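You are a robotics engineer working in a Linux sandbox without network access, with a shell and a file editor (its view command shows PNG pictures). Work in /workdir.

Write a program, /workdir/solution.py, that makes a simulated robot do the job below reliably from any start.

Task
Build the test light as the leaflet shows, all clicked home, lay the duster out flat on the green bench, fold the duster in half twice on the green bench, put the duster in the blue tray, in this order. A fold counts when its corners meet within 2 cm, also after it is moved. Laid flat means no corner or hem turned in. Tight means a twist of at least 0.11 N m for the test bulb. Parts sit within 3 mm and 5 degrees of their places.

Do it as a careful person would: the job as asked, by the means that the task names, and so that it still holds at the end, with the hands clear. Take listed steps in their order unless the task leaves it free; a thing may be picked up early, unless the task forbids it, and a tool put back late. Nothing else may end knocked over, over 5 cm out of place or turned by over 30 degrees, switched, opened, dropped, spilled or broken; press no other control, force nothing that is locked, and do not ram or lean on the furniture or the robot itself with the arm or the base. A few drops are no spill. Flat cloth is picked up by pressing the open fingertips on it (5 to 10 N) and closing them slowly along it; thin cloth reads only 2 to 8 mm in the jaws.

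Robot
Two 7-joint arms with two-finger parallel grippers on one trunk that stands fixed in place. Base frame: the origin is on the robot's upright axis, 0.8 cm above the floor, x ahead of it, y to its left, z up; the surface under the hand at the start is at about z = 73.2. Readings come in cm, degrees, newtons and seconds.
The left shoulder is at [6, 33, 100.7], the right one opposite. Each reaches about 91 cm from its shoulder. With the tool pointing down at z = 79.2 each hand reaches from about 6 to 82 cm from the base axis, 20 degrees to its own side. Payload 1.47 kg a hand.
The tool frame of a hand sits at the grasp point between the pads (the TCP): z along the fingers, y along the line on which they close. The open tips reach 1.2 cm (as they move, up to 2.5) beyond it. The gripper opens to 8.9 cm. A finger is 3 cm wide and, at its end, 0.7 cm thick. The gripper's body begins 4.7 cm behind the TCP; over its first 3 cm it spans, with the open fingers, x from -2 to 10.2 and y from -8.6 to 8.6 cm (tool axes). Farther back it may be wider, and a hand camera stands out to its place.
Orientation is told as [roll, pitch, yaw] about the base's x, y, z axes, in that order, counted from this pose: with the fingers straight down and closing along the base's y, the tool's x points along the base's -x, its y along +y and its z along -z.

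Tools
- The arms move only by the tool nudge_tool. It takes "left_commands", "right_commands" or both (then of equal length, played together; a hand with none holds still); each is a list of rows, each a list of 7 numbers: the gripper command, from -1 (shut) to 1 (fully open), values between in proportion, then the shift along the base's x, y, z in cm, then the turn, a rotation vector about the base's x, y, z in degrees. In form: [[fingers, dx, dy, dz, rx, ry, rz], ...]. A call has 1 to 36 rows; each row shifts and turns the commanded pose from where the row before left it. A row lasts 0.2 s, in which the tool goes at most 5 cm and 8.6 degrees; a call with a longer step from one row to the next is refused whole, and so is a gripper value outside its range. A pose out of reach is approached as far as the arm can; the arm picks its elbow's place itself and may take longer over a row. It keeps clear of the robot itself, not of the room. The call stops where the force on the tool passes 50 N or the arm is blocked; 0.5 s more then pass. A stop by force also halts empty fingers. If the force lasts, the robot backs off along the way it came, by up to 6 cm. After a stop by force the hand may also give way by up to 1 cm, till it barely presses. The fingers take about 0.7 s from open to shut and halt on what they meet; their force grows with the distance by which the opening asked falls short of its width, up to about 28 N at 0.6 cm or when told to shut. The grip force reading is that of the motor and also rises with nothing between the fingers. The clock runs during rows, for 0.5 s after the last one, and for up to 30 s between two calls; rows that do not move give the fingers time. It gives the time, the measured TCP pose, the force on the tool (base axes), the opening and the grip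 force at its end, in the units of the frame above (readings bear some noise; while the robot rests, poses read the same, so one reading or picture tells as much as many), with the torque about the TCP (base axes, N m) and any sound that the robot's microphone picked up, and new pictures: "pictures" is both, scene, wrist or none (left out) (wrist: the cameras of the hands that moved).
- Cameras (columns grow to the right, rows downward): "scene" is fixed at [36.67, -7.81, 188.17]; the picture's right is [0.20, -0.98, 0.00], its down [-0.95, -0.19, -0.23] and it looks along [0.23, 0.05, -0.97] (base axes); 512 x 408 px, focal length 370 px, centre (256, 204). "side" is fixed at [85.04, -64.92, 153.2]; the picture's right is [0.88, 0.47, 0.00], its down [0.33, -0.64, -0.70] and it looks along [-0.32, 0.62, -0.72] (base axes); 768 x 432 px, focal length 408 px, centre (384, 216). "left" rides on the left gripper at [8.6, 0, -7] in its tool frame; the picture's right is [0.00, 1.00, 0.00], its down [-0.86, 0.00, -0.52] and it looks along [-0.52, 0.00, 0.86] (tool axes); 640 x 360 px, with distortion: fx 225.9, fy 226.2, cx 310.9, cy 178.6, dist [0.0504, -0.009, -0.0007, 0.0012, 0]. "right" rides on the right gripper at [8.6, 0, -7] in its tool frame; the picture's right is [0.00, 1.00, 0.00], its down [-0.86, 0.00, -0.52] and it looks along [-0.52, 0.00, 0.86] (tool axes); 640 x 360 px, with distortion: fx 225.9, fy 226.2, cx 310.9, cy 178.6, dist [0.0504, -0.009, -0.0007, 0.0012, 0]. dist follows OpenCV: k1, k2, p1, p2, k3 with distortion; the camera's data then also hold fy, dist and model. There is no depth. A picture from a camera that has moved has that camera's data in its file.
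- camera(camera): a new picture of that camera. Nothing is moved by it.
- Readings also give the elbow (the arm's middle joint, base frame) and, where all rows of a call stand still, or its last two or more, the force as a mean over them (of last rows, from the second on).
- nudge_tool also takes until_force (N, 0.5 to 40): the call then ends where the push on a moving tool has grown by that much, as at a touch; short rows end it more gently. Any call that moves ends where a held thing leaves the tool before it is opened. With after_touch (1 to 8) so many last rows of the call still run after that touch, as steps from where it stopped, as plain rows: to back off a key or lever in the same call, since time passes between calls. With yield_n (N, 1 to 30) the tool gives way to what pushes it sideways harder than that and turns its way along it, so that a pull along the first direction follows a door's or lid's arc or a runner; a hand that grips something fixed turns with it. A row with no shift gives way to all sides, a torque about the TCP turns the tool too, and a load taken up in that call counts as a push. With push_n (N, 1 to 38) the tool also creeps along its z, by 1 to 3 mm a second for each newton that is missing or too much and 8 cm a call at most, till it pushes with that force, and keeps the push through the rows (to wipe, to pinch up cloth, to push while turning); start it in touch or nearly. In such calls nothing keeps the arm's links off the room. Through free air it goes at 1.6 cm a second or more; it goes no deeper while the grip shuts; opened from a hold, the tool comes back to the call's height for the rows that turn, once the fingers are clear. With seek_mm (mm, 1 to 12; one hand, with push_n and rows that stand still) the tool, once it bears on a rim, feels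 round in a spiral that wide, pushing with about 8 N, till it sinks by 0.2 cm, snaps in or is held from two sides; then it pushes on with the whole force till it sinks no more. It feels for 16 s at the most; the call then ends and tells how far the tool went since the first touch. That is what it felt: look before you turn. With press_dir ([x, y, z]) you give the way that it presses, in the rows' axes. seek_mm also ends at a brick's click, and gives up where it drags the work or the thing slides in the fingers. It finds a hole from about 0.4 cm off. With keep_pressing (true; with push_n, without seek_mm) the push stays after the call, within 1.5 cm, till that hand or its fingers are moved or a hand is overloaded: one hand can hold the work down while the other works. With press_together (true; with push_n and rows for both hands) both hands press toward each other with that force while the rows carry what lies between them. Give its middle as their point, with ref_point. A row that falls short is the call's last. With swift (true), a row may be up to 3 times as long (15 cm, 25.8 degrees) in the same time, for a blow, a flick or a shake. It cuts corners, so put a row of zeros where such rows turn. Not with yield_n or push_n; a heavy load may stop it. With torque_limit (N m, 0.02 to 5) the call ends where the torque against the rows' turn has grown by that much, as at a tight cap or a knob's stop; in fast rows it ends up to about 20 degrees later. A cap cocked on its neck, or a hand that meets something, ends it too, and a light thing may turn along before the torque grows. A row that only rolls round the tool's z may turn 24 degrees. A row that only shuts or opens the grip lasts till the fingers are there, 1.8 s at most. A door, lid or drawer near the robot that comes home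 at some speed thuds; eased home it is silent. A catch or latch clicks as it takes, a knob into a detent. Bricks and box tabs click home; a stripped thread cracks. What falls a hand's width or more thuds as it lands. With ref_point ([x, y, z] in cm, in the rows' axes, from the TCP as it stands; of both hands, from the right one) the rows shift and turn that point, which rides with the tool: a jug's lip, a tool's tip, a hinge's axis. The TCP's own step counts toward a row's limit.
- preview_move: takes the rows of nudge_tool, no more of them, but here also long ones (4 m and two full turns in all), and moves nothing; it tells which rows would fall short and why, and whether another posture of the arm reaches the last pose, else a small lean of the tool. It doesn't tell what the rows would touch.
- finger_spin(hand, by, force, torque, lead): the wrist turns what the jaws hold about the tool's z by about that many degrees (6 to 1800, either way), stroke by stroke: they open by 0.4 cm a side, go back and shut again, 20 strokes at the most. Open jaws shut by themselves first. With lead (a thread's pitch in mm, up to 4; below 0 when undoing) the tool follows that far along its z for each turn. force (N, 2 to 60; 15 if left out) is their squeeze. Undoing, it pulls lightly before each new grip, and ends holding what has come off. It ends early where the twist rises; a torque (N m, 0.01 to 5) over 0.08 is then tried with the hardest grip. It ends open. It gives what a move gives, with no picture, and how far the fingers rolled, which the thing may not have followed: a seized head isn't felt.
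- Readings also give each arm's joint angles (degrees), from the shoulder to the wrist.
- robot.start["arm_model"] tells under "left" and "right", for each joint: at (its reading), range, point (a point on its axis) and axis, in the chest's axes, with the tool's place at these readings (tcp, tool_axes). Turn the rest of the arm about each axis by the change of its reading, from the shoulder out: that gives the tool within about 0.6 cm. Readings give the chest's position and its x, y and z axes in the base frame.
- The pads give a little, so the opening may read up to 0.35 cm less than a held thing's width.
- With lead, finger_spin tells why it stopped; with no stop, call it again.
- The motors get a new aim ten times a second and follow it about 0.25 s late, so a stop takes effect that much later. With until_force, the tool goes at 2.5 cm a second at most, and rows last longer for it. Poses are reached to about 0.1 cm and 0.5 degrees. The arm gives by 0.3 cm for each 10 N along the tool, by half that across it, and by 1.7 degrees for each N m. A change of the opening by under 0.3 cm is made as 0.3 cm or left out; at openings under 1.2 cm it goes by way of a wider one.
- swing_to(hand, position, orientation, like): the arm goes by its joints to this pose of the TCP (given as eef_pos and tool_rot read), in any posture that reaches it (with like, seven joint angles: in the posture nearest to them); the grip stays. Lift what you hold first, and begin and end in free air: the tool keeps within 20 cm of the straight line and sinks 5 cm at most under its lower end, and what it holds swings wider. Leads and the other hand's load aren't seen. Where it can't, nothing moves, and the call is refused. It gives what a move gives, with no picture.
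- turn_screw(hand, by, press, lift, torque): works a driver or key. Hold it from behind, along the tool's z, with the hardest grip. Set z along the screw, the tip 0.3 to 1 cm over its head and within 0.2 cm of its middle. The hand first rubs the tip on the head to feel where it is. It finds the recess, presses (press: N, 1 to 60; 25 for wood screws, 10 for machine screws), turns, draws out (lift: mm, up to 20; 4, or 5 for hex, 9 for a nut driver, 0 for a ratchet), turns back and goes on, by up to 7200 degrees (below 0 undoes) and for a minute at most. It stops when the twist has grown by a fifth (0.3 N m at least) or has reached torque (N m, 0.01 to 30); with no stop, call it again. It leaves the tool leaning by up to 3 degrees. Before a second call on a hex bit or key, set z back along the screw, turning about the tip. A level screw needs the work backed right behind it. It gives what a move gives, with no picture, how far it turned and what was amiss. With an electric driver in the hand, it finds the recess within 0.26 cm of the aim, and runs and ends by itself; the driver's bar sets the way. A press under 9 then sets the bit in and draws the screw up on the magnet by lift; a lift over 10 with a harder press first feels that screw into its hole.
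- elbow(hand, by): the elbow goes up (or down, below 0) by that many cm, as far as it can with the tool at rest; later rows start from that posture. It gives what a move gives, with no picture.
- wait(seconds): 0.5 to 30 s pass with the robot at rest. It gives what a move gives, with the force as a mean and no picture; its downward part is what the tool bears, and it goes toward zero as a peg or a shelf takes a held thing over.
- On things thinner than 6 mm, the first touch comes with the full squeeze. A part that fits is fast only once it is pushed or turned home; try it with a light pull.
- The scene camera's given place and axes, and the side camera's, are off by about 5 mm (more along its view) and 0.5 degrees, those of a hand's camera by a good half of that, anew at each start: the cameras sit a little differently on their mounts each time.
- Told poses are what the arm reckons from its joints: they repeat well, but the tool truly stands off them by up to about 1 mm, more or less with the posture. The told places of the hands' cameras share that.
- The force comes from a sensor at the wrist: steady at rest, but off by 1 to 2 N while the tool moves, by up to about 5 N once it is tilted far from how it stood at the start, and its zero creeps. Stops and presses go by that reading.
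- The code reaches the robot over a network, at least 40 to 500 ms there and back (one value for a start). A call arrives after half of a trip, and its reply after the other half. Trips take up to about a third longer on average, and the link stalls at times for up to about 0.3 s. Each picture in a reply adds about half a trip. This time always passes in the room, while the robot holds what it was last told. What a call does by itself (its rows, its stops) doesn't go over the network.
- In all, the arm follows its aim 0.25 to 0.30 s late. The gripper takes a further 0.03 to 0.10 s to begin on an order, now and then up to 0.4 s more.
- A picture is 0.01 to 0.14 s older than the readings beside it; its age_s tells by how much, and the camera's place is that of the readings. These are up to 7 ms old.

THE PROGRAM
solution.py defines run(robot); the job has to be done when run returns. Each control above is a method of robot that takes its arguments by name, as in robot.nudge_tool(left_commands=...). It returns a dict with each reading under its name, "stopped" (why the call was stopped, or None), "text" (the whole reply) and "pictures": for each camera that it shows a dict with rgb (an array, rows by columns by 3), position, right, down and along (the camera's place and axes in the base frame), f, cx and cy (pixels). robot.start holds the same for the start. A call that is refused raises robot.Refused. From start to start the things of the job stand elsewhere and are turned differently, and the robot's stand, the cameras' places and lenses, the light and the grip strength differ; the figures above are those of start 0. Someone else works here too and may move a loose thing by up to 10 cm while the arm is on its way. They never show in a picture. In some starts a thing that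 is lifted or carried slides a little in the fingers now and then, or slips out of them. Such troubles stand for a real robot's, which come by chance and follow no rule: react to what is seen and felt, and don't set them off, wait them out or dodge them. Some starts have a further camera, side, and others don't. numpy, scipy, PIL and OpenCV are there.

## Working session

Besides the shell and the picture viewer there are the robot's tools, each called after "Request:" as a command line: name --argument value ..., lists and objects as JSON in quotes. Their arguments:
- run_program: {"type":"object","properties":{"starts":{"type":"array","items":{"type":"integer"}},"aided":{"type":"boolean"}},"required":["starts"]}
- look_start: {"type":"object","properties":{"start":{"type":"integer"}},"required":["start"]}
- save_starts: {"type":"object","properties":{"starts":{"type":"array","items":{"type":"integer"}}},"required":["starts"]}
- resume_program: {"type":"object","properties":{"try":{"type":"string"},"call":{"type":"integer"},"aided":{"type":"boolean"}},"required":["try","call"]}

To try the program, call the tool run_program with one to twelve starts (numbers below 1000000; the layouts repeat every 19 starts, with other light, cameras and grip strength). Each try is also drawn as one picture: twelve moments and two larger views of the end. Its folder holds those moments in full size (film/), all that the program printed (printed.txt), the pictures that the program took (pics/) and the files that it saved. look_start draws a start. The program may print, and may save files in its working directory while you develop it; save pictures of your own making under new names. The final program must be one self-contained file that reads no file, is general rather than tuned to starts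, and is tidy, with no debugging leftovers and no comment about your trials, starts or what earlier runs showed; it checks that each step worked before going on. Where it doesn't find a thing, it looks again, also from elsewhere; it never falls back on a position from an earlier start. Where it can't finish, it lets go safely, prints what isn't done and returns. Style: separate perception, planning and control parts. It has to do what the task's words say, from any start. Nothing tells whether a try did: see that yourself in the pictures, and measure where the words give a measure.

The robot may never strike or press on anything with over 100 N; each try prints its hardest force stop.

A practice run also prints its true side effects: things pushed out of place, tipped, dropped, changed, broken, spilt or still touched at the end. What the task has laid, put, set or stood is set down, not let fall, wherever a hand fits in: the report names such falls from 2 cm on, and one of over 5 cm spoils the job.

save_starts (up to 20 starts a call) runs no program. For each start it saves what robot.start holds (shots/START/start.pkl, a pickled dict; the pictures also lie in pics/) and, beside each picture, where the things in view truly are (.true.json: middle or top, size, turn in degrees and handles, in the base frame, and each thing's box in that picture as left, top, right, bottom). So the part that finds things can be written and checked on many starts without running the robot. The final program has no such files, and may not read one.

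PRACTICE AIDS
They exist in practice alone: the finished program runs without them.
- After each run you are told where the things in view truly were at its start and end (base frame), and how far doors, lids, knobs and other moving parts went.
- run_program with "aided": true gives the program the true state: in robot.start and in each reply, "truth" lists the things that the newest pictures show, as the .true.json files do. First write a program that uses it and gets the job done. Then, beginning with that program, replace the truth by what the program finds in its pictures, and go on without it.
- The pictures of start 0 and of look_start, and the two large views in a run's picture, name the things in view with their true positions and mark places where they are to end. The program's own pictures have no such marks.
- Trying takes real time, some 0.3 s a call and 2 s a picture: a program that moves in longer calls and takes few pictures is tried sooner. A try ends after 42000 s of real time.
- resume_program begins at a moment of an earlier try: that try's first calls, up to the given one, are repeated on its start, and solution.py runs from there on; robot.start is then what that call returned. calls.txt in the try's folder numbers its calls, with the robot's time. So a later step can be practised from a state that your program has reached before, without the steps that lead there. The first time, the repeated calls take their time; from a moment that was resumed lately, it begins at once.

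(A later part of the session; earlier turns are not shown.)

```bash
cd /workdir && cat src/55_fold.py src/80_duster.py
```

```text
def cloth_poses(space, hand, tips, attitudes, opening, margin=0.5):
    """The easiest poses that bring the fingertips' lowest edge through the points, or None, and their cost.

    `attitudes` offers an azimuth, a lean and a cost for the whole way.
    Off the surface, the hand leans along its arm where that eases its reach.
    """
    best, lowest, easings = None, np.inf, np.array([0, 8, -8, 16, -16, 26, -26, 38, -38])
    leans = easings[:, None, None] * heading(hand.outward(tips)) * (tips[:, 2:] > 1)
    for azimuth, lean, cost in sorted(attitudes, key=lambda offer: offer[2]):
        if cost >= lowest:
            break
        rotations = np.array([[attitude(azimuth, lean + more) for more in row] for row in leans])
        to_middle = UP * np.abs(rotations[..., 2, :1]) + at_height(lean / max(length(lean), 12), 0)
        poses, chosen = tips_at(tips + PAD_HALF_WIDTH * to_middle, rotations, opening), []
        costs = space.strain(hand, poses.reshape(-1, 4, 4)).reshape(poses.shape[:2]) / 2 + np.abs(easings)[:, None] / 24
        for station in range(len(tips)) if cost + costs.min(0).sum() < lowest else ():
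            choice, effort = space.cheapest(poses[:, station, None], costs[:, station], opening, margin, 1.2, lowest - cost)
            if choice is None:
                break
            chosen, cost = chosen + [poses[choice, station]], cost + effort
        if len(chosen) == len(tips):
            best, lowest = np.array(chosen), cost
    return best, lowest


def plan_tug(space, hand, duster, way, goal):
    """Poses that press on the duster's corner that points that way, and drag it to the goal or as near as is clear."""
    liking = duster.points @ unit(way) + 10 * duster.sharpness
    for _ in range(6):
        index = np.argmax(liking)
        start = duster.points[index] + 1.4 * duster.inward[index]
        liking[length(duster.points - start) < 2.5] = -np.inf
        outward = heading(hand.outward(start))
        attitudes = [(bearing(goal - start) + flip + angle, outward * lean, abs(angle) / 30 + abs(lean) / 8)
                     for flip in (0, 180) for angle in (0, 30, -30, 60, -60, 90) for lean in (0, 12, -12, 24, -24, 36)]
        for share in (1, 0.9, 0.8, 0.6):
            way_along = np.linspace(start, start + share * (goal - start), 6)
            tips = at_height(way_along[[0, *range(6), -1]], [7] + [PRESS_HEIGHT] * 6 + [7])
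            poses, _ = cloth_poses(space, hand, tips, attitudes, TUG_OPENING, margin=0.8)
            if poses is not None and space.clearance(hand.way(poses[1], poses[-2], 1), TUG_OPENING).min() > 0.6:
                return poses[[0, 1, -2, -1]]
    raise Mishap("there is no room to drag it")


def plan_turn(space, hand, middle, places, angle):
    """Poses that press on the duster's middle and slide it through the places. They turn it by the angle on the first leg."""
    course = [*np.linspace(middle, places[0], 5), *places[1:]]
    tips = at_height([middle, *course, places[-1]], [7] + [PRESS_HEIGHT] * len(course) + [7])
    offers = [tips_at(tips, np.array([attitude(azimuth) for azimuth in azimuths]), TURN_OPENING)
              for azimuths in np.arange(0, 360, 20)[:, None] + np.interp(range(len(tips)), (1, 5), (0, angle))
              if keeps_off_stops(hand, tips, azimuths)]
    choice, _ = space.best(hand, offers, np.zeros(len(offers)), TURN_OPENING, 0.5)
    if choice is None:
        raise Mishap("there is no room to turn it")
    return np.delete(offers[choice], (2, 3, 4), 0)


def keeps_off_stops(hand, places, azimuths):
    """Whether the wrist can follow the azimuths through the places without unwinding."""
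    return np.ptp(np.round((azimuths - hand.outward(places)) / 360)) == 0


def easiest(plans):
    return min(filter(None, plans), key=lambda plan: plan.cost, default=None)


@dataclass
class Scoop:
    """How a hand takes a hem that juts over the bench's front edge, `aside` of its middle, with the camera `facing` left or right.

    The lower finger dips below the edge, meets the hem and turns it up, so that the fingers take all layers by their faces.
    To spare its arm, the hand may dip with a `roll` to the left, and shut with another roll and less of a `lean`.
    Two hands `toe` the hem the way that it is to fall, or its slack middle may flop back.
    """

    hand: object
    overhang: float
    aside: float
    facing: int
    roll: float
    last_roll: float
    lean: float
    last_lean: float
    toe: float = 0

    OPENINGS, RELEASE = (8.8, 8.8, 8.8, 8.8, 2.6, 1.3, 0, 0), (0, 0, 0, 0, 1.3, 4.2, 4.2)
    LANDING_STYLES = ((18, 30, 0), (32, 30, 0), (11, 30, 0), (14, 24, 0), (14, 24, 12), (14, 24, -12),
                      (11, 18, 0), (32, 18, 0), (11, 18, 12), (11, 18, -12), (7, 12, 0), (4, 6, 0))

    def __post_init__(self):
        self.cost = (self.roll ** 2 + self.last_roll ** 2 / 2) / 100 + (25 - self.lean) / 3 + (10 - self.last_lean) / 8

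    def poses(self, hem, along, stations, way_up=1, rolls=(), toe=0):
        """The tool poses for stations: the lower fingertip's run from the hem along the duster, its height, lean and opening."""
        runs, heights, leans, openings = np.transpose(stations)[..., None]
        left, rolls = way_up * heading(bearing(along) + 90), [*rolls] + [self.last_roll] * len(runs)
        rotations = np.array([turn(at_height(-way_up * lean * left, 0)) @ attitude(bearing(self.facing * left) + toe, roll * left)
                              for lean, roll in zip(leans, rolls)])
        across = rotations[:, :, 1] * np.sign(rotations[0, :2, 1] @ along)
        tips = hem + at_height(runs * along + self.aside * left, 0) + heights * UP
        return tips_at(tips + across * openings / 2, rotations, openings)

    def taking(self, hem, along, onward=()):
        """The poses that take the hem and go on through the runs and heights."""
        dip = min(FULL_OPENING * heading(self.lean)[1] - PAD_HALF_WIDTH * abs(heading(self.roll)[1]) - 0.35, 2.3)
        edge = self.overhang - 0.3
        low = min(dip * heading(self.lean)[1], edge) - 0.3
        runs = -0.8, low, edge, edge + 0.3, 2.65, 2.9, 3.4, 3.5
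        heights = 1.6, -dip, min(1.4 * (edge - low) - dip, 1), 1.3, 1.3, 1.3, 1.3, 1.4
        stations = zip(runs, heights, [max(self.last_lean, 0), self.lean, self.lean, 14, *[self.last_lean] * 4], self.OPENINGS)
        return self.poses(hem, along, [*stations, *((*station, min(self.last_lean, 0), 0) for station in onward)], rolls=[self.roll] * 4)

    def landing(self, hem, along, way_up, early_lean, lean, roll, toe, approach):
        """The poses that come through the runs and heights, lay the hem down and slip out from under it."""
        runs, heights = (8.3, 4.3, 2.3, 2.1, 0.9, -1.8, -1.1), (8.8, 5, 2.5, 1, 1, 1, 7)
        stations = zip(runs, heights, [0.8 * lean] + [lean] * 5 + [0.7 * lean], self.RELEASE)
        rolls = self.last_roll + np.repeat((0, roll), (len(approach), len(runs)))
        return self.poses(hem, along, [*((*station, early_lean, 0) for station in approach), *stations], way_up, rolls, toe * way_up)

    def landings(self, hem, along, way_up, approach=()):
        """Landings that differ in lean, roll and toe, and their costs. A hem that is to fall to the back can do without toe."""
        styles = [(*style, toe) for style in self.LANDING_STYLES for toe in {self.toe, 0}]
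        costs = [(not 0.5 * lean < early < lean) + (30 - lean) ** 2 / 40 + abs(roll) / 12 + (toe != self.toe) * (15 if way_up > 0 else 1)
                 for early, lean, roll, toe in styles]
        return [self.landing(hem, along, way_up, *style, approach) for style in styles], np.array(costs)

    def pressing(self, hem, along):
        """The pose in which the fingertips are about to press on the duster beside its hem."""
        lean = min(self.last_lean, 0)
        return self.poses(hem, along, [(self.overhang + 1.3, PRESS_HEIGHT - 2.2 * heading(lean)[1], lean, TUG_OPENING)])[0]


def keep_apart(scoops):
    """Whether two hands keep clear of each other while they take a hem."""
    lefts, rights = (scoop.taking((0, 0, 0), BACK)[3::4] for scoop in scoops)
    return all(Space(apply(left, GRIPPER_SKIN), np.inf).clearance([right], 0)[0] > 0.5 for left, right in zip(lefts, rights))


@dataclass
class Carry:
    """How the hands take a hem, their way from there, and how they lay the duster down. Each station has a pose for each hand."""

    scoops: list
    taking: np.ndarray
    way: np.ndarray
    landing: np.ndarray
    start: np.ndarray
    hem: np.ndarray
    along: np.ndarray
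    way_up: int
    cost: float


class FoldPlanner:
    """Plans the carries that begin at the bench's front edge, where the arms' stands are in the way."""

    def __init__(self, scene, hands):
        self.scene, self.hands, self.edge, self.spaces = scene, hands, scene.low[0], {}
        for hand in hands:
            self.spaces[hand] = scene.space(more=[hand.stands])
            self.spaces[hand].straight_wrist_cost = 4

    def room(self, middle, sides):
        """How far a duster with these sides lies from the nearest obstacle."""
        body = grid(middle - np.divide(sides, 2), middle + np.divide(sides, 2), 1)
        return self.spaces[self.hands[0]].tree.query(at_height(body, 0.5))[0].min()

    def scoops(self, hand, hem, aside=0):
        """The easiest ways for the hand to take a hem whose middle is there: one for each facing and roll."""
        is_far = abs(hem[1] + aside - hand.shoulder[1]) > 50
        ways = itertools.product((1, -1), (0, 10, -10, 17, -17, 24, -24, 30, -30), (25, 20, 15), (10, 0, -12))
        offers = [Scoop(hand, self.edge - hem[0], aside, facing, roll, roll * is_far, *leans) for facing, roll, *leans in ways]
        space, takings, found = self.spaces[hand], np.array([offer.taking(at_height(hem, 0), BACK) for offer in offers]), set()
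        poses, which = np.unique(takings.reshape(-1, 4, 4), axis=0, return_inverse=True)
        costs = space.strain(hand, poses)[which.reshape(len(offers), -1)].max(1) + [offer.cost for offer in offers]
        for index in np.argsort(costs)[:np.isfinite(costs).sum()]:
            kind = offers[index].facing, offers[index].roll
            if kind not in found and space.clearance(takings[index], FULL_OPENING).min() > 0.3:
                found.add(kind)
                offers[index].cost = costs[index]
                yield offers[index]

    def best(self, hand, options, costs, opening, roomy=0.6, lowest=np.inf):
        """The cheapest of the options that the hand can follow, and its cost."""
        costs = np.where([keeps_off_stops(hand, poses[:, :3, 3], bearing(poses[:, :3, 0])) for poses in options], costs, np.inf)
        choice, cost = self.spaces[hand].best(hand, options, costs, opening, 0.2, roomy, lowest)
        return (options[0], np.inf) if choice is None else (options[choice], cost)

    def carry(self, scoops, start, along, onward, approach, landings, roomy=0.6):
        """The easiest carry, or None. The runs and heights of `onward` and `approach` lead from the scoops to the landing.

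        Each landing offers a place for the hem, the direction in which the duster lies from there, its way up and a cost.
        """
        start, best = at_height(start, 0), None
        rises = [scoop.taking(start, along, onward) for scoop in scoops]
        effort = sum(self.best(scoop.hand, [rise], scoop.cost, FULL_OPENING)[1] for scoop, rise in zip(scoops, rises))
        for hem, way, way_up, cost in sorted(landings, key=lambda landing: landing[3]):
            paths, cost, lowest = [], cost + effort + 1 - way_up * way @ along, best.cost if best else np.inf
            for scoop, rise in zip(scoops, rises):
                if cost < lowest:
                    falls, costs = scoop.landings(hem, way, way_up, approach)
                    options = [np.concatenate([scoop.hand.way(rise[-1], fall[0], 9, 48)[11:-1:12], fall]) for fall in falls]
                    fall, cost = self.best(scoop.hand, options, cost + costs, Scoop.RELEASE[-1], roomy, lowest)
                    paths.append(np.concatenate([rise, fall[3:]]))
            if cost < lowest:
                legs = np.split(np.stack(paths, 1), [len(Scoop.OPENINGS), -len(Scoop.RELEASE)])
                best = Carry(scoops, *legs, start, hem[:2], way, way_up, cost)
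        return best

    def landing(self, carry, offsets):
        """The landing with as much of each hand's offset as keeps it clear."""
        shares, paths = np.array([1, 0.75, 0.5, 0]), []
        for scoop, offset in zip(carry.scoops, offsets):
            options, costs = zip(*(scoop.landings(at_height(carry.hem + share * offset, 0), carry.along, carry.way_up) for share in shares))
            costs = costs + 20 * (1 - shares[:, None]) * length(offset)
            paths.append(self.best(scoop.hand, np.concatenate(options), costs.ravel(), Scoop.RELEASE[-1])[0])
        return np.stack(paths, 1)

    def first_fold(self, width, overhang):
        """Both hands let the duster hang from its near corners, lay its lower half down and bring their hem back over it."""
        limits = BOARD_SIZE[1] / 2 + width / 2 + 0.8, apply(self.scene.tray, TRAY)[:, 1].min() - width / 2 - 0.8
        hang, landings, carries = DUSTER_SIDE - GRIP_DEPTH, [], []
        approach = np.array([(0, 2.8), (0, 1.5), (4, -0.8), (8, -3.7), (15.5, -12.5)]) + (-HEM_RUN, hang)
        for way_up, depth, aside in itertools.product((1, -1), (10, 13, 16, 20, 24, 28), (0, -2, 2)):
            middle = np.array([self.edge + depth + way_up, np.mean(limits) + aside])
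            if self.room(middle, (width / 2 + 2, width)) > 0.5:
                hem = at_height(middle - way_up * BACK * width / 4, 0)
                landings.append((hem, way_up * BACK, way_up, depth / 8 + abs(aside) + max(self.edge + 8 - hem[0], 0)))
        for inset, y in itertools.product(CORNER_INSETS, np.linspace(*limits, 3)):
            start, cost = (self.edge - overhang, y), 5 * (inset - CORNER_INSETS[0])
            if any(carry and carry.cost < cost + 5 for carry in carries):
                break
            pairs = itertools.product(self.scoops(self.hands[0], start, width / 2 - inset),
                                      self.scoops(self.hands[1], start, CORNER_INSETS[0] - width / 2))
            for pair in itertools.islice(filter(keep_apart, sorted(pairs, key=lambda pair: pair[0].cost + pair[1].cost)), 2):
                pair[0].toe, pair[1].toe = -25, 25
                offers = [(*landing[:3], landing[3] + cost) for landing in landings]
                carries.append(self.carry(pair, start, BACK, [(7, 4), (12, 10)], approach, offers, roomy=2))
        return easiest(carries)

    def second_fold(self, ends):
        """One hand takes the strip's near end over to its far end. If that is far off, it draws the strip nearer as it rises."""
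        back = unit(ends[0] - ends[1])
        scoops = [scoop for hand in self.hands for scoop in itertools.islice(self.scoops(hand, ends[0]), 2)]
        return easiest(self.carry([scoop], ends[0], -back, [(5.4 - pull / 2, 5), (8.5 - pull, 10), (13.7 - pull, 10.5)], [],
                                  [(at_height(ends[1] + max(pull - 2.3, 0) * back, 0), back, -1, pull ** 2 / 30)])
                       for scoop in scoops for pull in (0, 6, 10, 14))

    def stow(self, ends, aside):
        """The hand beside the tray lays the folded duster in it with its crease first. Turning it over would shift its layers."""
        hand, tray, size = self.hands[0], self.scene.tray, DUSTER_SIDE / 2
        landings = [(at_height(tray[:2, 3] - (size / 2 - 1.3) * way, TRAY_FLOOR), way, way_up, 8 * (1 - way_up))
                    for way in heading(bearing(tray[:3, 0]) + np.arange(0, 360, 90)) for way_up in (1, -1)]
        return easiest(self.carry([scoop], ends[0], unit(ends[1] - ends[0]), [(5.4, 5), (9, 10), (size, 17)], [(size, 17), (size, 13)],
                                  landings) for scoop in itertools.islice(self.scoops(hand, ends[0], aside), 2))

    def scooping_place(self, plan, size):
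        """Where at the front edge the plan is easiest to carry out, for a duster of that length, even if it lies a little aside."""
        ys, costs = np.arange(0, self.scene.tray[1, 3], 2), []
        places = np.stack([np.full_like(ys, self.edge - THICK_OVERHANG - 0.15 + size / 2), ys], 1)
        for place in places:
            is_free = self.room(place, (size, DUSTER_SIDE / 2)) > 0.7
            carry = is_free and plan(place + np.outer((-size / 2, size / 2), BACK))
            costs.append(carry.cost if carry else 50 if is_free else 100)
        return places[1 + np.argmin(np.convolve(costs + np.abs(ys - ys.mean()) / 8, (1, 3, 1), "valid"))]


class Folder:
    """Lays the duster out flat, folds it twice and puts it in the tray. It looks at the duster before each step."""

    TUGS = np.array([(1, 1), (-1, -1), (1, -1), (-1, 1)])

    def __init__(self, cell):
        self.cell, self.scene, self.hand, self.planner = cell, cell.scene, cell.use(cell.left), None
        self.folds, self.tugs, self.misses, self.is_hem_bent = [], 0, 0, False
        self.survey()
        self.place = self.last_seen = np.array([self.scene.low[0] + 21, (self.scene.tray[1, 3] - 1) / 2])

    def survey(self):
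        """Looks over the bench between the board and the wall."""
        views, wall = [], self.scene.high[1]
        for x, y in ((0, 8), (14, 27), (-10, 30), (-3, wall - 15), (8, wall - 20), (-12, wall - 20)):
            try:
                views.append(self.cell.look(self.hand, slab(24, 24, 0, 1) + (x, y, 0), 34))
                if len(views) > 3:
                    return self.scene.update_duster_side(views)
            except Mishap as mishap:
                print(f"Looking for the tray: {mishap}.")
        raise Failure("the blue tray is nowhere to be seen")

    def find_tray(self):
        """Looks for the tray where it was, and else all over."""
        try:
            self.scene.update_tray([self.cell.look(self.hand, apply(self.scene.tray, TRAY * 1.15), 32)])
        except Mishap:
            self.survey()

    def finish(self):
        for _ in self.cell.rounds(45):
            try:
                duster, self.planner = self.look(), FoldPlanner(self.scene, self.cell.hands)
                while self.folds and not is_folded(duster, self.folds):
                    self.folds.pop()
                if not self.folds and not is_flat(duster, allowance=self.tugs > 11):
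                    self.spread(duster)
                elif not self.folds:
                    self.fold_first(duster)
                elif len(self.folds) == 1:
                    self.fold_second(duster)
                else:
                    self.find_tray()
                    if self.is_in_tray(duster.points):
                        return
                    self.stow(duster)
            except Mishap as mishap:
                print(f"The duster: {mishap}; looking again.")
                for hand in self.cell.hands:
                    hand.let_go()
        raise Failure("the duster won't take its shape")

    def is_in_tray(self, places):
        return np.abs(apply(inverse(self.scene.tray), at_height(places, 0))).max() < TRAY_SIDE / 2

    def level(self):
        """The height of the duster's outline."""
        return 0.15 + 0.2 * len(self.folds) + TRAY_FLOOR * self.is_in_tray(self.last_seen)

    def look(self):
        """The duster's whole outline, from above the place where it should be or else from wherever it is found."""
        hand, side = self.cell.use(self.hand), (34, 30, 19)[len(self.folds)]
        elsewhere = iter([self.place, self.scene.tray[:2, 3], (10, 10), (-10, 10), (15, 40)])
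        area, views = slab(side, side, 0, 0) + at_height(self.last_seen, 0), []
        for _ in range(9):
            views.append(self.cell.look(hand, area, 5 + side))
            duster = Outline.find(views, "yellow", self.level(), (self.scene.low[0] - 4, -10), (30, self.scene.high[1]))
            if not duster:
                area = slab(side, side, 0, 0) + at_height(next(elsewhere, self.place), 0)
            elif len(duster.hidden):
                area = at_height(duster.hidden[::8, None] + 2 * self.TUGS, 0).reshape(-1, 3)
            else:
                self.last_seen = duster.middle
                return duster
        raise Failure("the duster is nowhere to be seen")

    def check_unmoved(self, hand, duster):
        hand.rest()
        if not duster.is_seen_in(hand.view(), "yellow"):
            raise Mishap("it has moved")

    def spread(self, duster):
        """Drags the next corner out; what trails behind it is drawn flat. If that won't do, it is draped in between."""
        space, way = self.scene.space(more=[self.hand.stands]), self.TUGS[self.tugs % 4]
        self.tugs += 1
        if self.tugs > 5 and self.tugs % 5 == 2:
            self.drape(space, duster)
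        else:
            goal = np.maximum(self.place + way * (16.5, 13.5), self.scene.low + 1.7)
            self.drag(space, plan_tug(space, self.hand, duster, way, goal), TUG_OPENING)
        self.last_seen = self.place

    def drape(self, space, duster):
        """Slides the bluntest corner out over the bench's front edge, where it falls open, and back."""
        corner = bearing(min(duster.corners().reshape(4, 2) - duster.middle, key=length))
        places = [self.place - (6, 0), (self.scene.low[0] + 5, self.place[1]), self.place]
        self.drag(space, plan_turn(space, self.hand, duster.middle, places, np.copysign(135, corner) - corner), TURN_OPENING)

    def drag(self, space, poses, opening):
        """Comes down from the first pose, slides through the next ones under a light push, and goes up to the last."""
        self.hand.travel(space, poses[0], opening)
        Team(self.hand).slide(poses[1:-1, None])
        self.hand.move(raised(self.hand.pose, 2), poses[-1], step=3)

    def fold_first(self, duster):
        """Both hands drag the flat duster to the front edge and lift it. They swing it along briskly, so that its lower end trails."""
        near = duster.corners()[0]
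        carry = self.planner.first_fold(length(near[0] - near[1]), THIN_OVERHANG + (0, -0.25, 0.25)[self.misses % 3])
        if not carry:
            raise Mishap("the hands can't reach its corners")
        team, self.cell.parked = Team(*self.cell.hands), []
        presses = [scoop.pressing(at_height(near.mean(0), 0), heading(bearing(near[0] - near[1]) - 90)) for scoop in carry.scoops]
        for hand, pose in zip(team.hands, presses):
            hand.travel(self.scene.space(), raised(pose, 4), TUG_OPENING)
        self.check_unmoved(self.hand, duster)
        team.slide([presses, [scoop.pressing(carry.start, BACK) for scoop in carry.scoops]])
        team.move(raised(team.poses, 2.5))
        team.move(carry.taking[0], opening=FULL_OPENING)
        self.take_hem(team, carry)
        team.move(*carry.way[:-3], step=2.5)
        team.move(*carry.way[-3:-1], step=4.99)
        team.move(carry.way[-1], step=1.8)
        offsets = self.find_hem(team, carry, DUSTER_SIDE)
        skew = (offsets[0] - offsets[1]) @ carry.along / DUSTER_SIDE
        self.fold_over(team, carry, [offsets.mean(0) + scoop.aside * skew * carry.along for scoop in carry.scoops])

    def fold_second(self, duster):
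        lengthwise = duster.axes(self.folds[0])[1]
        carry = self.prepare(duster, self.planner.second_fold, self.handiest([lengthwise, -lengthwise]))
        if carry:
            team = self.pick_up(duster, carry)
            self.fold_over(team, carry, [self.find_hem(team, carry, DUSTER_SIDE / 2).mean(0) + 0.25 * carry.along])

    def stow(self, duster):
        """Carries the duster by a hem, near the four corners so that they stay together."""
        self.planner, way = FoldPlanner(self.scene, self.cell.hands), self.handiest([duster.axes(fold)[0] for fold in self.folds])
        aside = -STOW_ASIDE * np.sign(sum(self.folds) @ duster.axes(way)[1])
        carry = self.prepare(duster, lambda ends: self.planner.stow(ends, aside), way)
        if carry:
            team = self.pick_up(duster, carry)
            self.last_seen = self.scene.tray[:2, 3]
            team.glide(carry.landing, Scoop.RELEASE, 1.4)

    def handiest(self, ways):
        """The one of the duster's directions that is to point to the back. A hem that was caught badly is turned away."""
        return max(ways, key=lambda way: way[0] - 3 * (self.is_hem_bent and way[0] > 0.8))

    def prepare(self, duster, plan, way):
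        """The planned carry, if a hem juts over the front edge and the way points to the back.

        Else the duster is turned where there is room for that, and slid to the edge.
        """
        angle, ends = -bearing(way), duster.ends(way, FOLDED_LENGTHS[len(self.folds) - 1])
        carry = abs(angle) < 5 and -0.4 < self.planner.edge - ends[0, 0] - THICK_OVERHANG < 0.7 and plan(ends)
        if not carry:
            space, place = self.scene.space(), self.planner.scooping_place(plan, length(ends[1] - ends[0]))
            is_close = abs(angle) < 10 and abs(duster.middle[1] - place[1]) < 4
            places = [place] if is_close else [(place[0] + 4, self.place[1]), place + (3, 0), place]
            self.drag(space, plan_turn(space, self.hand, ends.mean(0), places, angle), TURN_OPENING)
            self.folds = [heading(bearing(fold) + angle) for fold in self.folds]
            self.last_seen, self.is_hem_bent = place, False
        return carry

    def pick_up(self, duster, carry):
        hand = self.cell.use(carry.scoops[0].hand)
        hand.travel(self.scene.space(), carry.taking[0, 0], FULL_OPENING)
        self.check_unmoved(hand, duster)
        self.take_hem(Team(hand), carry)
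        Team(hand).move(*carry.way, step=1.8)
        return Team(hand)

    def take_hem(self, team, carry):
        """Scoops the hem up. A grip that misses a layer or bunches the hem is let go, though less readily each time."""
        team.move(carry.taking[1], step=2)
        team.glide(carry.taking[2:], Scoop.OPENINGS[2:], 0.8)
        thin, thick = np.add(GRIP_READINGS[len(self.folds)], self.misses // 2 * np.array([-0.04, 0.1]))
        if not all(max(thin, 0.1) < hand.opening < thick for hand in team.hands):
            self.misses, self.is_hem_bent = self.misses + 1, True
            back = replace(carry, scoops=[replace(scoop, toe=0) for scoop in carry.scoops], hem=carry.start[:2], along=BACK, way_up=1)
            team.glide(self.planner.landing(back, np.zeros((2, 2)))[3:], Scoop.RELEASE[3:], 1.4)
            raise Mishap("its hem wasn't caught well")
        self.misses, self.is_hem_bent = 0, False
        for hand in team.hands:
            hand.raise_elbow()

    @staticmethod
    def find_hem(team, carry, width):
        """How far the left and the right corner of the hem that is on the bench lie from their planned places."""
        team.hands[0].rest()
        views, offsets = [hand.view() for hand in team.hands], []
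        for view, side in zip((views[0], views[-1]), heading(bearing(carry.along) + (90, -90)) * np.sign(carry.along[0])):
            place = carry.hem + side * width / 2
            outline = Outline.find([view], "yellow", 0.15, place - 14, place + 14)
            corner = outline and outline.corner_near(place, side - carry.along)
            if corner is None:
                raise Mishap("it doesn't lie as it should")
            offsets.append(corner - place)
        return np.array(offsets)

    def fold_over(self, team, carry, offsets):
        self.folds.append(carry.along)
        self.last_seen = carry.hem + carry.along * DUSTER_SIDE / 4
        team.glide(self.planner.landing(carry, offsets), Scoop.RELEASE, 1.4)
```

```bash
cd /workdir && cat src/75_build.py src/28_bench.py
```

```text
class Builder:
    """Fits the parts of the test light, one after another."""

    def __init__(self, cell):
        self.cell, self.scene, self.sounds = cell, cell.scene, cell.link.sounds
        reaches = [length(hand.shoulder[:2] - HOLDER.seat[:2, 3]) for hand in cell.hands]
        self.main = cell.left if reaches[0] < reaches[1] and reaches[1] > 64 else cell.right
        self.hand, self.doubted, self.heard = cell.use(self.main), [], 0

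    def fit(self, part):
        """Works on the part until it is home. One that twice won't click is taken out of its seat and set in again."""
        just_seated, tries = False, 0
        for _ in self.cell.rounds(16):
            try:
                if not just_seated or part in (RING, BULB):
                    self.locate(part)
                just_seated = False
                if is_in_seat(part, self.scene.poses[part]) and tries < 2:
                    tries += 1
                    self.secure(part)
                    return
                if part is BULB and tries:
                    break
                just_seated, tries = self.advance(part), 0
            except Mishap as mishap:
                print(f"The {part.name}: {mishap}; looking again.")
                self.hand.let_go()
        raise Failure(f"the {part.name} can't be fitted")

    def locate(self, part):
        """Looks closely where the part should be and, if it isn't there, ever more widely."""
        searches = ((None, False), (self.hand, False), (self.hand, True), (self.cell.other(self.hand), True))
        for hand, wide in searches:
            if hand:
                self.hand = self.cell.use(hand)
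                self.cell.survey(hand, wide)
            if part in self.scene.poses and self.inspect(part):
                return
        raise Failure(f"the {part.name} is nowhere to be seen")

    def inspect(self, part):
        """Takes close views until it is clear how the part lies. False if it isn't there."""
        pose, views = self.scene.poses[part], []
        on_board = support(part.middle(pose)) > 0
        for side in (None, 0, 180, 90, -90):
            middle = part.middle(pose)
            if not side:
                toward = bearing(pose[:3, 2]) if abs(pose[2, 2]) < 0.7 else self.hand.outward(middle) + 180
            direction = UP if side is None else at_height(heading(toward + side), 1)
            around = slab(*[part.size.max() + 1] * 2, -1, 1) + middle
            try:
                views.append(self.cell.look(self.hand, around, 12.5 + part.size.max() * 0.7, direction))
            except Mishap:
                continue
            finder = self.scene.finder(part, views)
            if on_board and len(views) == 1:
                continue
            if is_in_seat(part, pose):
                seated = finder.refine(pose, resting=False, stride=0.2)
                if is_in_seat(part, seated) and finder.quality(seated) > 0.6:
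                    self.scene.poses[part] = seated
                    return True
            resting, margin = finder.fit(middle)
            if len(views) > 1 and (on_board or finder.quality(resting) < 0.75):
                free = max((finder.refine(finder.refine(guess), resting=False) for guess in (pose, resting)), key=finder.overlap)
                if finder.overlap(free) > 1.05 * finder.overlap(resting):
                    resting, margin = free, 1
            pose = resting
            if finder.quality(pose) < 0.4:
                return False
            top_is_known = len(views) > 2 or not part.is_marked or finder.marks(pose) > 0.3
            if len(views) > 1 and top_is_known and margin > 0.025 and finder.quality(pose) > 0.7:
                break
        self.scene.poses[part] = pose
        return bool(views) and finder.quality(pose) > 0.55

    def advance(self, part):
        """Brings the part one step nearer to its seat with whichever hand can, and tells whether it is in it now."""
        hand, plan = next(((hand, plan) for hand, plan in self.options(part) if plan is not None), (None, None))
        if plan is None:
            del self.scene.poses[part]
            raise Mishap("there is no way to take it")
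        if hand is not self.hand:
            self.hand = self.cell.use(hand)
        elif isinstance(plan, Transfer):
            return self.carry(part, plan)
        else:
            self.drag(part, *plan)
        return False

    def options(self, part):
        """Hands, each with what it can do for the part or with None, the most useful first."""
        hands = self.hand, self.cell.other(self.hand)
        planners = [TransferPlanner(self.scene, hand, part, self.scene.poses[part]) for hand in hands]
        for next_hand, planner in itertools.product((self.main, self.cell.other(self.main)), planners):
            yield planner.hand, planner.step(next_hand)
        for hand in hands:
            yield hand, plan_drag(self.scene, hand, part)
        for planner in planners:
            yield planner.hand, next(planner.relocations(self.main), None)

    def drag(self, part, start, end):
        hand = self.hand
        hand.travel(self.scene.space(), raised(start, 3), 0)
        hand.rest()
        hand.touch(start, 0.3, 0.3)
        hand.bear(4)
        hand.nudge((end - start)[:3, 3], count=8)
        hand.move(raised(hand.pose, 3), step=1)
        self.scene.poses[part] = shifted(self.scene.poses[part], (end - start)[:3, 3] / 2)

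    def carry(self, part, transfer):
        """Takes the part, sets it down and tells whether that was in its seat. If it won't go there, it is put back."""
        hand, space = self.hand, self.scene.space(without=[part])
        self.take(part, transfer)
        load = apply(inverse(transfer.grip), part.skin[::4])
        for goal, into_seat in ((transfer.goal, transfer.into_seat), (transfer.start, False)):
            place, depth = goal @ transfer.grip, part.seat_depth * into_seat
            hand.travel(space, raised(place, depth + 1.5), load=load)
            hand.rest()
            self.check_grip(transfer)
            self.heard = len(self.sounds)
            if self.set_down(part, place, into_seat):
                self.check_grip(transfer)
                hand.fingers(hand.opening + 0.4, *[transfer.width + 0.9] * 2)
                self.scene.poses[part] = goal
                hand.move(raised(hand.pose, 3.5), step=1.5)
                return into_seat
            hand.move(raised(hand.pose, 3), step=1.5)
        raise Mishap("it can't be set down")

    def take(self, part, transfer):
        """Grips the part and lifts it. A last look may call that off once, if the part seems to have moved."""
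        hand, pick = self.hand, transfer.start @ transfer.grip
        hand.travel(self.scene.space(), raised(pick, 3.5), transfer.opening)
        hand.rest()
        finder = self.scene.finder(part, [hand.view()])
        pose = finder.refine(transfer.start, stride=0.2)
        has_moved = finder.quality(pose) < 0.35 or length((pose @ transfer.grip - pick)[:3, 3]) > 0.5
        if has_moved and not any(length(part.middle(transfer.start) - place) < 0.3 for place in self.doubted):
            self.doubted.append(part.middle(transfer.start))
            raise Mishap("it has moved")
        with hand.venturing(pick):
            if hand.touch(pick, 0, 0.3, force=5, step=0.5) > 0.3:
                raise Mishap("the fingers met something")
            hand.fingers(transfer.width + 0.4, 0, 0)
            self.check_grip(transfer)
        hand.move(raised(pick, 3.5), step=1.5)

    def check_grip(self, transfer):
        if not 0.72 * transfer.width < self.hand.opening < transfer.width + 0.35:
            raise Mishap("it isn't in the fingers")

    def set_down(self, part, place, into_seat):
        """Lowers the held part until it bears, and tells whether it got to its place."""
        hand, enough = self.hand, {RING: 0.75, BULB: 1.1}.get(part, 0.36)
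        height = hand.touch(place, 1, 0.3, force=2.5)
        if not into_seat:
            return height < 1.2
        for spiral in (4, 8):
            if height > enough:
                hand.fingers(0, 0, 0, push=10, seek_mm=spiral)
                before, height = height, hand.pose[2, 3] - place[2, 3]
                if before - height > 0.5 * part.seat_depth:
                    return height > -0.7
        return -0.7 < height < enough

    def secure(self, part):
        """Clicks or screws home a part that stands in its seat."""
        self.hand = self.cell.use(self.main)
        if part is BULB:
            self.screw_in()
        elif part is not RING:
            self.press_home(part)
        self.scene.poses[part] = TIGHT_BULB if part is BULB else part.seat
        self.scene.fitted.append(part)
        self.heard = len(self.sounds)

    def has_clicked(self):
        """Whether the catch of the part in work was last heard to shut."""
        return self.sounds[self.heard:][-1:] == ["snap"]

    def are_catches_shut(self):
        """Whether every catch that was heard to spring was heard to shut again."""
        return self.sounds.count("snap") - self.sounds.count("pop") >= sum(part in RIMS for part in self.scene.fitted)

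    def check_catches(self):
        """A knock on the bulb may spring the holder's catch. Then the bulb is tightened and the catch shut once more."""
        if not self.are_catches_shut():
            self.hand = self.cell.use(self.main)
            self.screw_in()

    def press_home(self, part):
        """Sets the fingertips on the part's top and pushes until it has clicked."""
        hand, opening = self.hand, 1.4 * (part is HOLDER)
        press = plan_press(self.scene.space([part], board=False), hand, apply(part.seat, UP * part.size[2]), opening)
        hand.travel(self.scene.space(), raised(press, 2), opening)
        hand.rest()
        if not -0.45 < hand.touch(press, 0.6, 0.3) < 0.55:
            raise Mishap("it doesn't stand in its seat")
        hand.bear(41, until=self.has_clicked)
        hand.bear(3)
        hand.move(raised(hand.pose, 2.5), step=1.5)
        if not self.has_clicked():
            raise Mishap("it didn't click home")

    def screw_in(self):
        """Turns the bulb stroke by stroke until it resists a firm twist, and leaves the holder's catch shut."""
        hand = self.hand
        globe, lowest = apply(BULB.seat, UP * GLOBE_HEIGHT), TIGHT_BULB[2, 3] + GLOBE_HEIGHT
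        globe[2] = np.clip(apply(self.scene.poses[BULB], UP * GLOBE_HEIGHT)[2], lowest, globe[2])
        stroke = plan_stroke(self.scene.space(without=[BULB]), hand, globe)
        middle, angle = stroke[len(stroke) // 2], 8 * (len(stroke) - 1)
        self.centre_bulb(globe, stroke)
        for _ in self.cell.rounds(1100 // angle + 4):
            self.grip_bulb(globe, stroke[0], 16)
            height = hand.pose[2, 3]
            stop = hand.nudge(-UP * BULB_PITCH * angle / 360, -UP * angle, len(stroke) - 1, torque_limit=0.08)
            globe[2] = max(globe[2] - height + hand.pose[2, 3], lowest)
            self.release_bulb()
            self.latch_holder(middle)
            if "torque" in stop:
                is_tight = self.wring(globe, middle)
                if self.latch_holder(middle) and is_tight:
                    hand.move(raised(hand.pose, 4), step=1.5)
                    return
        raise Mishap("it doesn't get tight")

    def centre_bulb(self, globe, stroke):
        """Rights a bulb that leans in the holder by turning the loosely closed fingers round it."""
        hand, ends = self.hand, globe_grip(globe + 0.2 * UP, stroke[[-1, 0]])
        hand.travel(self.scene.space(), ends[0], 8)
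        hand.fingers(7, 6, 5.4, 4.9, 4.9)
        hand.nudge(twist=UP * 8 * (len(stroke) - 1), count=len(stroke) - 1)

    def grip_bulb(self, globe, rotation, push, until=lambda: False):
        hand = self.hand
        hand.move(globe_grip(globe, rotation))
        hand.rest()
        hand.fingers(4.8, 0, 0)
        if abs(hand.opening - 2 * GLOBE_RADIUS) > 0.5:
            raise Mishap("it isn't in the fingers")
        hand.bear(push, until)

    def release_bulb(self):
        self.hand.bear(0)
        self.hand.fingers(6, 6)

    def wring(self, globe, rotation):
        """Turns the bulb on in small steps, and tells whether it took clearly more twist than counts as tight."""
        self.grip_bulb(globe, rotation, 24)
        twists = [0]
        while len(twists) < 13 and sum(twists[-2:]) < 3.2 * TIGHT_TWIST:
            self.hand.nudge(twist=-UP * 2.5)
            twists.append(self.hand.twist)
        self.release_bulb()
        return np.mean(twists[-2:]) > 1.3 * TIGHT_TWIST

    def latch_holder(self, rotation):
        """Turning the bulb may spring the holder's catch. This shuts it, with the fingertips on the skirt ring."""
        over_ring = apply(RING.seat, UP * (RING.size[2] + 1.8))
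        for angle in (0, 40, -40):
            if not self.are_catches_shut():
                self.grip_bulb(over_ring, turn(UP * angle) @ rotation, 41, until=self.are_catches_shut)
                self.release_bulb()
        return self.are_catches_shut()


def bench_extent(views):
    """Low and high corner of the part of the bench top that is seen round the board."""
    places = grid((-45, -60), (70, 110), 0.5)
    green = np.max([view.sample(view.colours["green"], at_height(places, 0)) for view in views], 0) > 0.5
    patches, _ = ndimage.label(ndimage.binary_opening(green, iterations=2))
    top = patches == np.argmax(np.bincount(patches.ravel())[1:]) + 1
    xs, ys = places[top.sum(1) > 16, 0, 0], places[0, top.sum(0) > 16, 1]
    return np.array([xs[0], ys[0]]), np.array([xs[-1], ys[-1]])


def bench_edge(views, outward, rough):
    """How far the bench top reaches in the outward direction, from those views that can't see the bench's side there."""
    reaches = np.arange(rough - 4, rough + 4, 0.1)
    places = at_height(reaches[:, None, None] * outward + np.arange(-10, 60, 0.2)[:, None] * np.abs(outward[::-1]), 0)
    green = sum(view.sample(view.colours["green"], places) * (view.eye[:2] @ outward < rough - 1) for view in views).sum(1)
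    return reaches[np.argmin(np.convolve(green, [1, 1, 1, 0, -1, -1, -1], "valid")) + 3] if green.any() else rough


def find_clutter(views, known, low, high, ground=("green",)):
    """Points on whatever stands on the bench besides the known pieces: all space through which no ground is seen."""
    places = grid(np.maximum(low + 1.5, -40), np.minimum(high - 1.5, (34, 90)), 0.6)
    heights = np.r_[np.arange(0.3, CLUTTER_HEIGHT, 0.7), np.arange(CLUTTER_HEIGHT + 1, LEAFLET_HEIGHT, 1.5)]
    layers = []
    for view in views:
        clear = view.outside(known, 3)
        layers.append(np.dstack([sum(view.colours[name] for name in ground), view.unhidden * (1 - clear), view.unhidden * clear]))
    solid = np.zeros(places.shape[:2] + heights.shape, bool)
    for level, height in enumerate(heights):
        seen = np.max([view.sample(layer, at_height(places, height)) for view, layer in zip(views, layers)], 0) > 0.5
        green, explained, unexplained = np.moveaxis(seen, -1, 0)
        below = solid[..., level - 1] if level else ndimage.binary_opening(~green & (unexplained | ~explained))
        solid[..., level] = below & ~green
    tallest = np.minimum(CLUTTER_EDGE_HEIGHT + 0.3 * ndimage.distance_transform_edt(solid[..., 0]), CLUTTER_HEIGHT)
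    solid &= heights < (tallest + LEAFLET_SLOPE * np.maximum(places[..., 0] - low[0] - BACK_ROW, 0))[..., None]
    sides, tops = (solid & ~ndimage.binary_erosion(solid, np.ones(shape)) for shape in ((3, 3, 1), (1, 1, 3)))
    tops[::2], tops[:, ::2], tops[..., 0] = False, False, False
    x, y, z = np.nonzero(sides | tops)
    return at_height(places[x, y], heights[z])


class Scene:
    """What is known of the bench: its extent, the parts' poses and everything else that stands on it."""

    def __init__(self, views):
        self.low, self.high = bench_extent(views)
        self.poses, self.fitted, self.tray = {}, [], None
        self.update_edges(views)
        self.clutter = find_clutter(views, self.pieces(), self.low, self.high)

    def update_edges(self, views):
        """Measures the bench's front edge, and its left one, beside which there is a wall."""
        self.low[0], self.high[1] = -bench_edge(views, -BACK, -self.low[0]), bench_edge(views, BACK[::-1], self.high[1])

    def pieces(self):
        return [BOARD] + RIM_PIECES + [piece for part, pose in self.poses.items() for piece in part.at(pose)]

    def finder(self, part, views):
        others = [(other.colour, piece) for other, pose in self.poses.items() if other is not part for piece in other.at(pose)]
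        alike = RIM_PIECES + [piece for colour, piece in others if colour == part.colour or (colour, part) == ("brown", FUSE)]
        floor = [box((self.low[0] - 12, y, 0), (self.low[0] + 1, y + 10, 0)) for y in range(-40, 70, 10)]
        return Finder(part, views, alike + floor, [piece for _, piece in others])

    def update(self, views, low, high):
        """Finds the loose parts within the rectangle anew, each at a place of its own, and then the clutter."""
        self.poses = {part: self.poses[part] for part in self.fitted}
        sightings = []
        for part in (part for part in KIT if part not in self.fitted):
            finder = self.finder(part, views)
            poses = finder.search(np.maximum(low, self.low + 1), high)[:3]
            sightings.append([(part, pose, finder.quality(pose) - 0.45) for pose in poses] + [None])

        def worth(choice):
            found = [sighting for sighting in choice if sighting]
            clash = any(length(a.middle(pose_a) - b.middle(pose_b)) < 0.4 * (a.size[:2].min() + b.size[:2].min())
                        for (a, pose_a, _), (b, pose_b, _) in itertools.combinations(found, 2))
            return -1 if clash else sum(excess * abs(excess) for _, _, excess in found)

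        self.poses.update(sighting[:2] for sighting in max(itertools.product(*sightings), key=worth) if sighting)
        self.clutter = find_clutter(views, self.pieces(), self.low, self.high)

    def update_tray(self, views):
        outline = Outline.find(views, "blue", TRAY_HEIGHT, (self.low[0], 0), self.high + 3)
        middle, sides, yaw = cv2.minAreaRect(outline.points.astype(np.float32)) if outline else (0, 0, 0)
        if np.abs(np.subtract(sides, TRAY_SIDE)).max() > 2:
            raise Mishap("the tray isn't seen")
        self.tray = pose_of(at_height(middle, 0), turn(UP * yaw))

    def update_duster_side(self, views):
        """Finds the tray, the bench's edges, and the clutter apart from the duster."""
        self.update_tray(views)
        self.update_edges(views)
        self.clutter = find_clutter(views, self.pieces() + [apply(self.tray, TRAY)], self.low, self.high, ("green", "yellow"))

    def space(self, without=(), board=True, more=()):
        things = [apply(pose, part.skin) for part, pose in self.poses.items() if part not in without]
        things += [] if self.tray is None else [apply(self.tray, TRAY_SKIN)]
        return Space(np.concatenate([self.clutter, *more] + things + [BOARD_SKIN] * board), self.high[1] + 0.3)
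```

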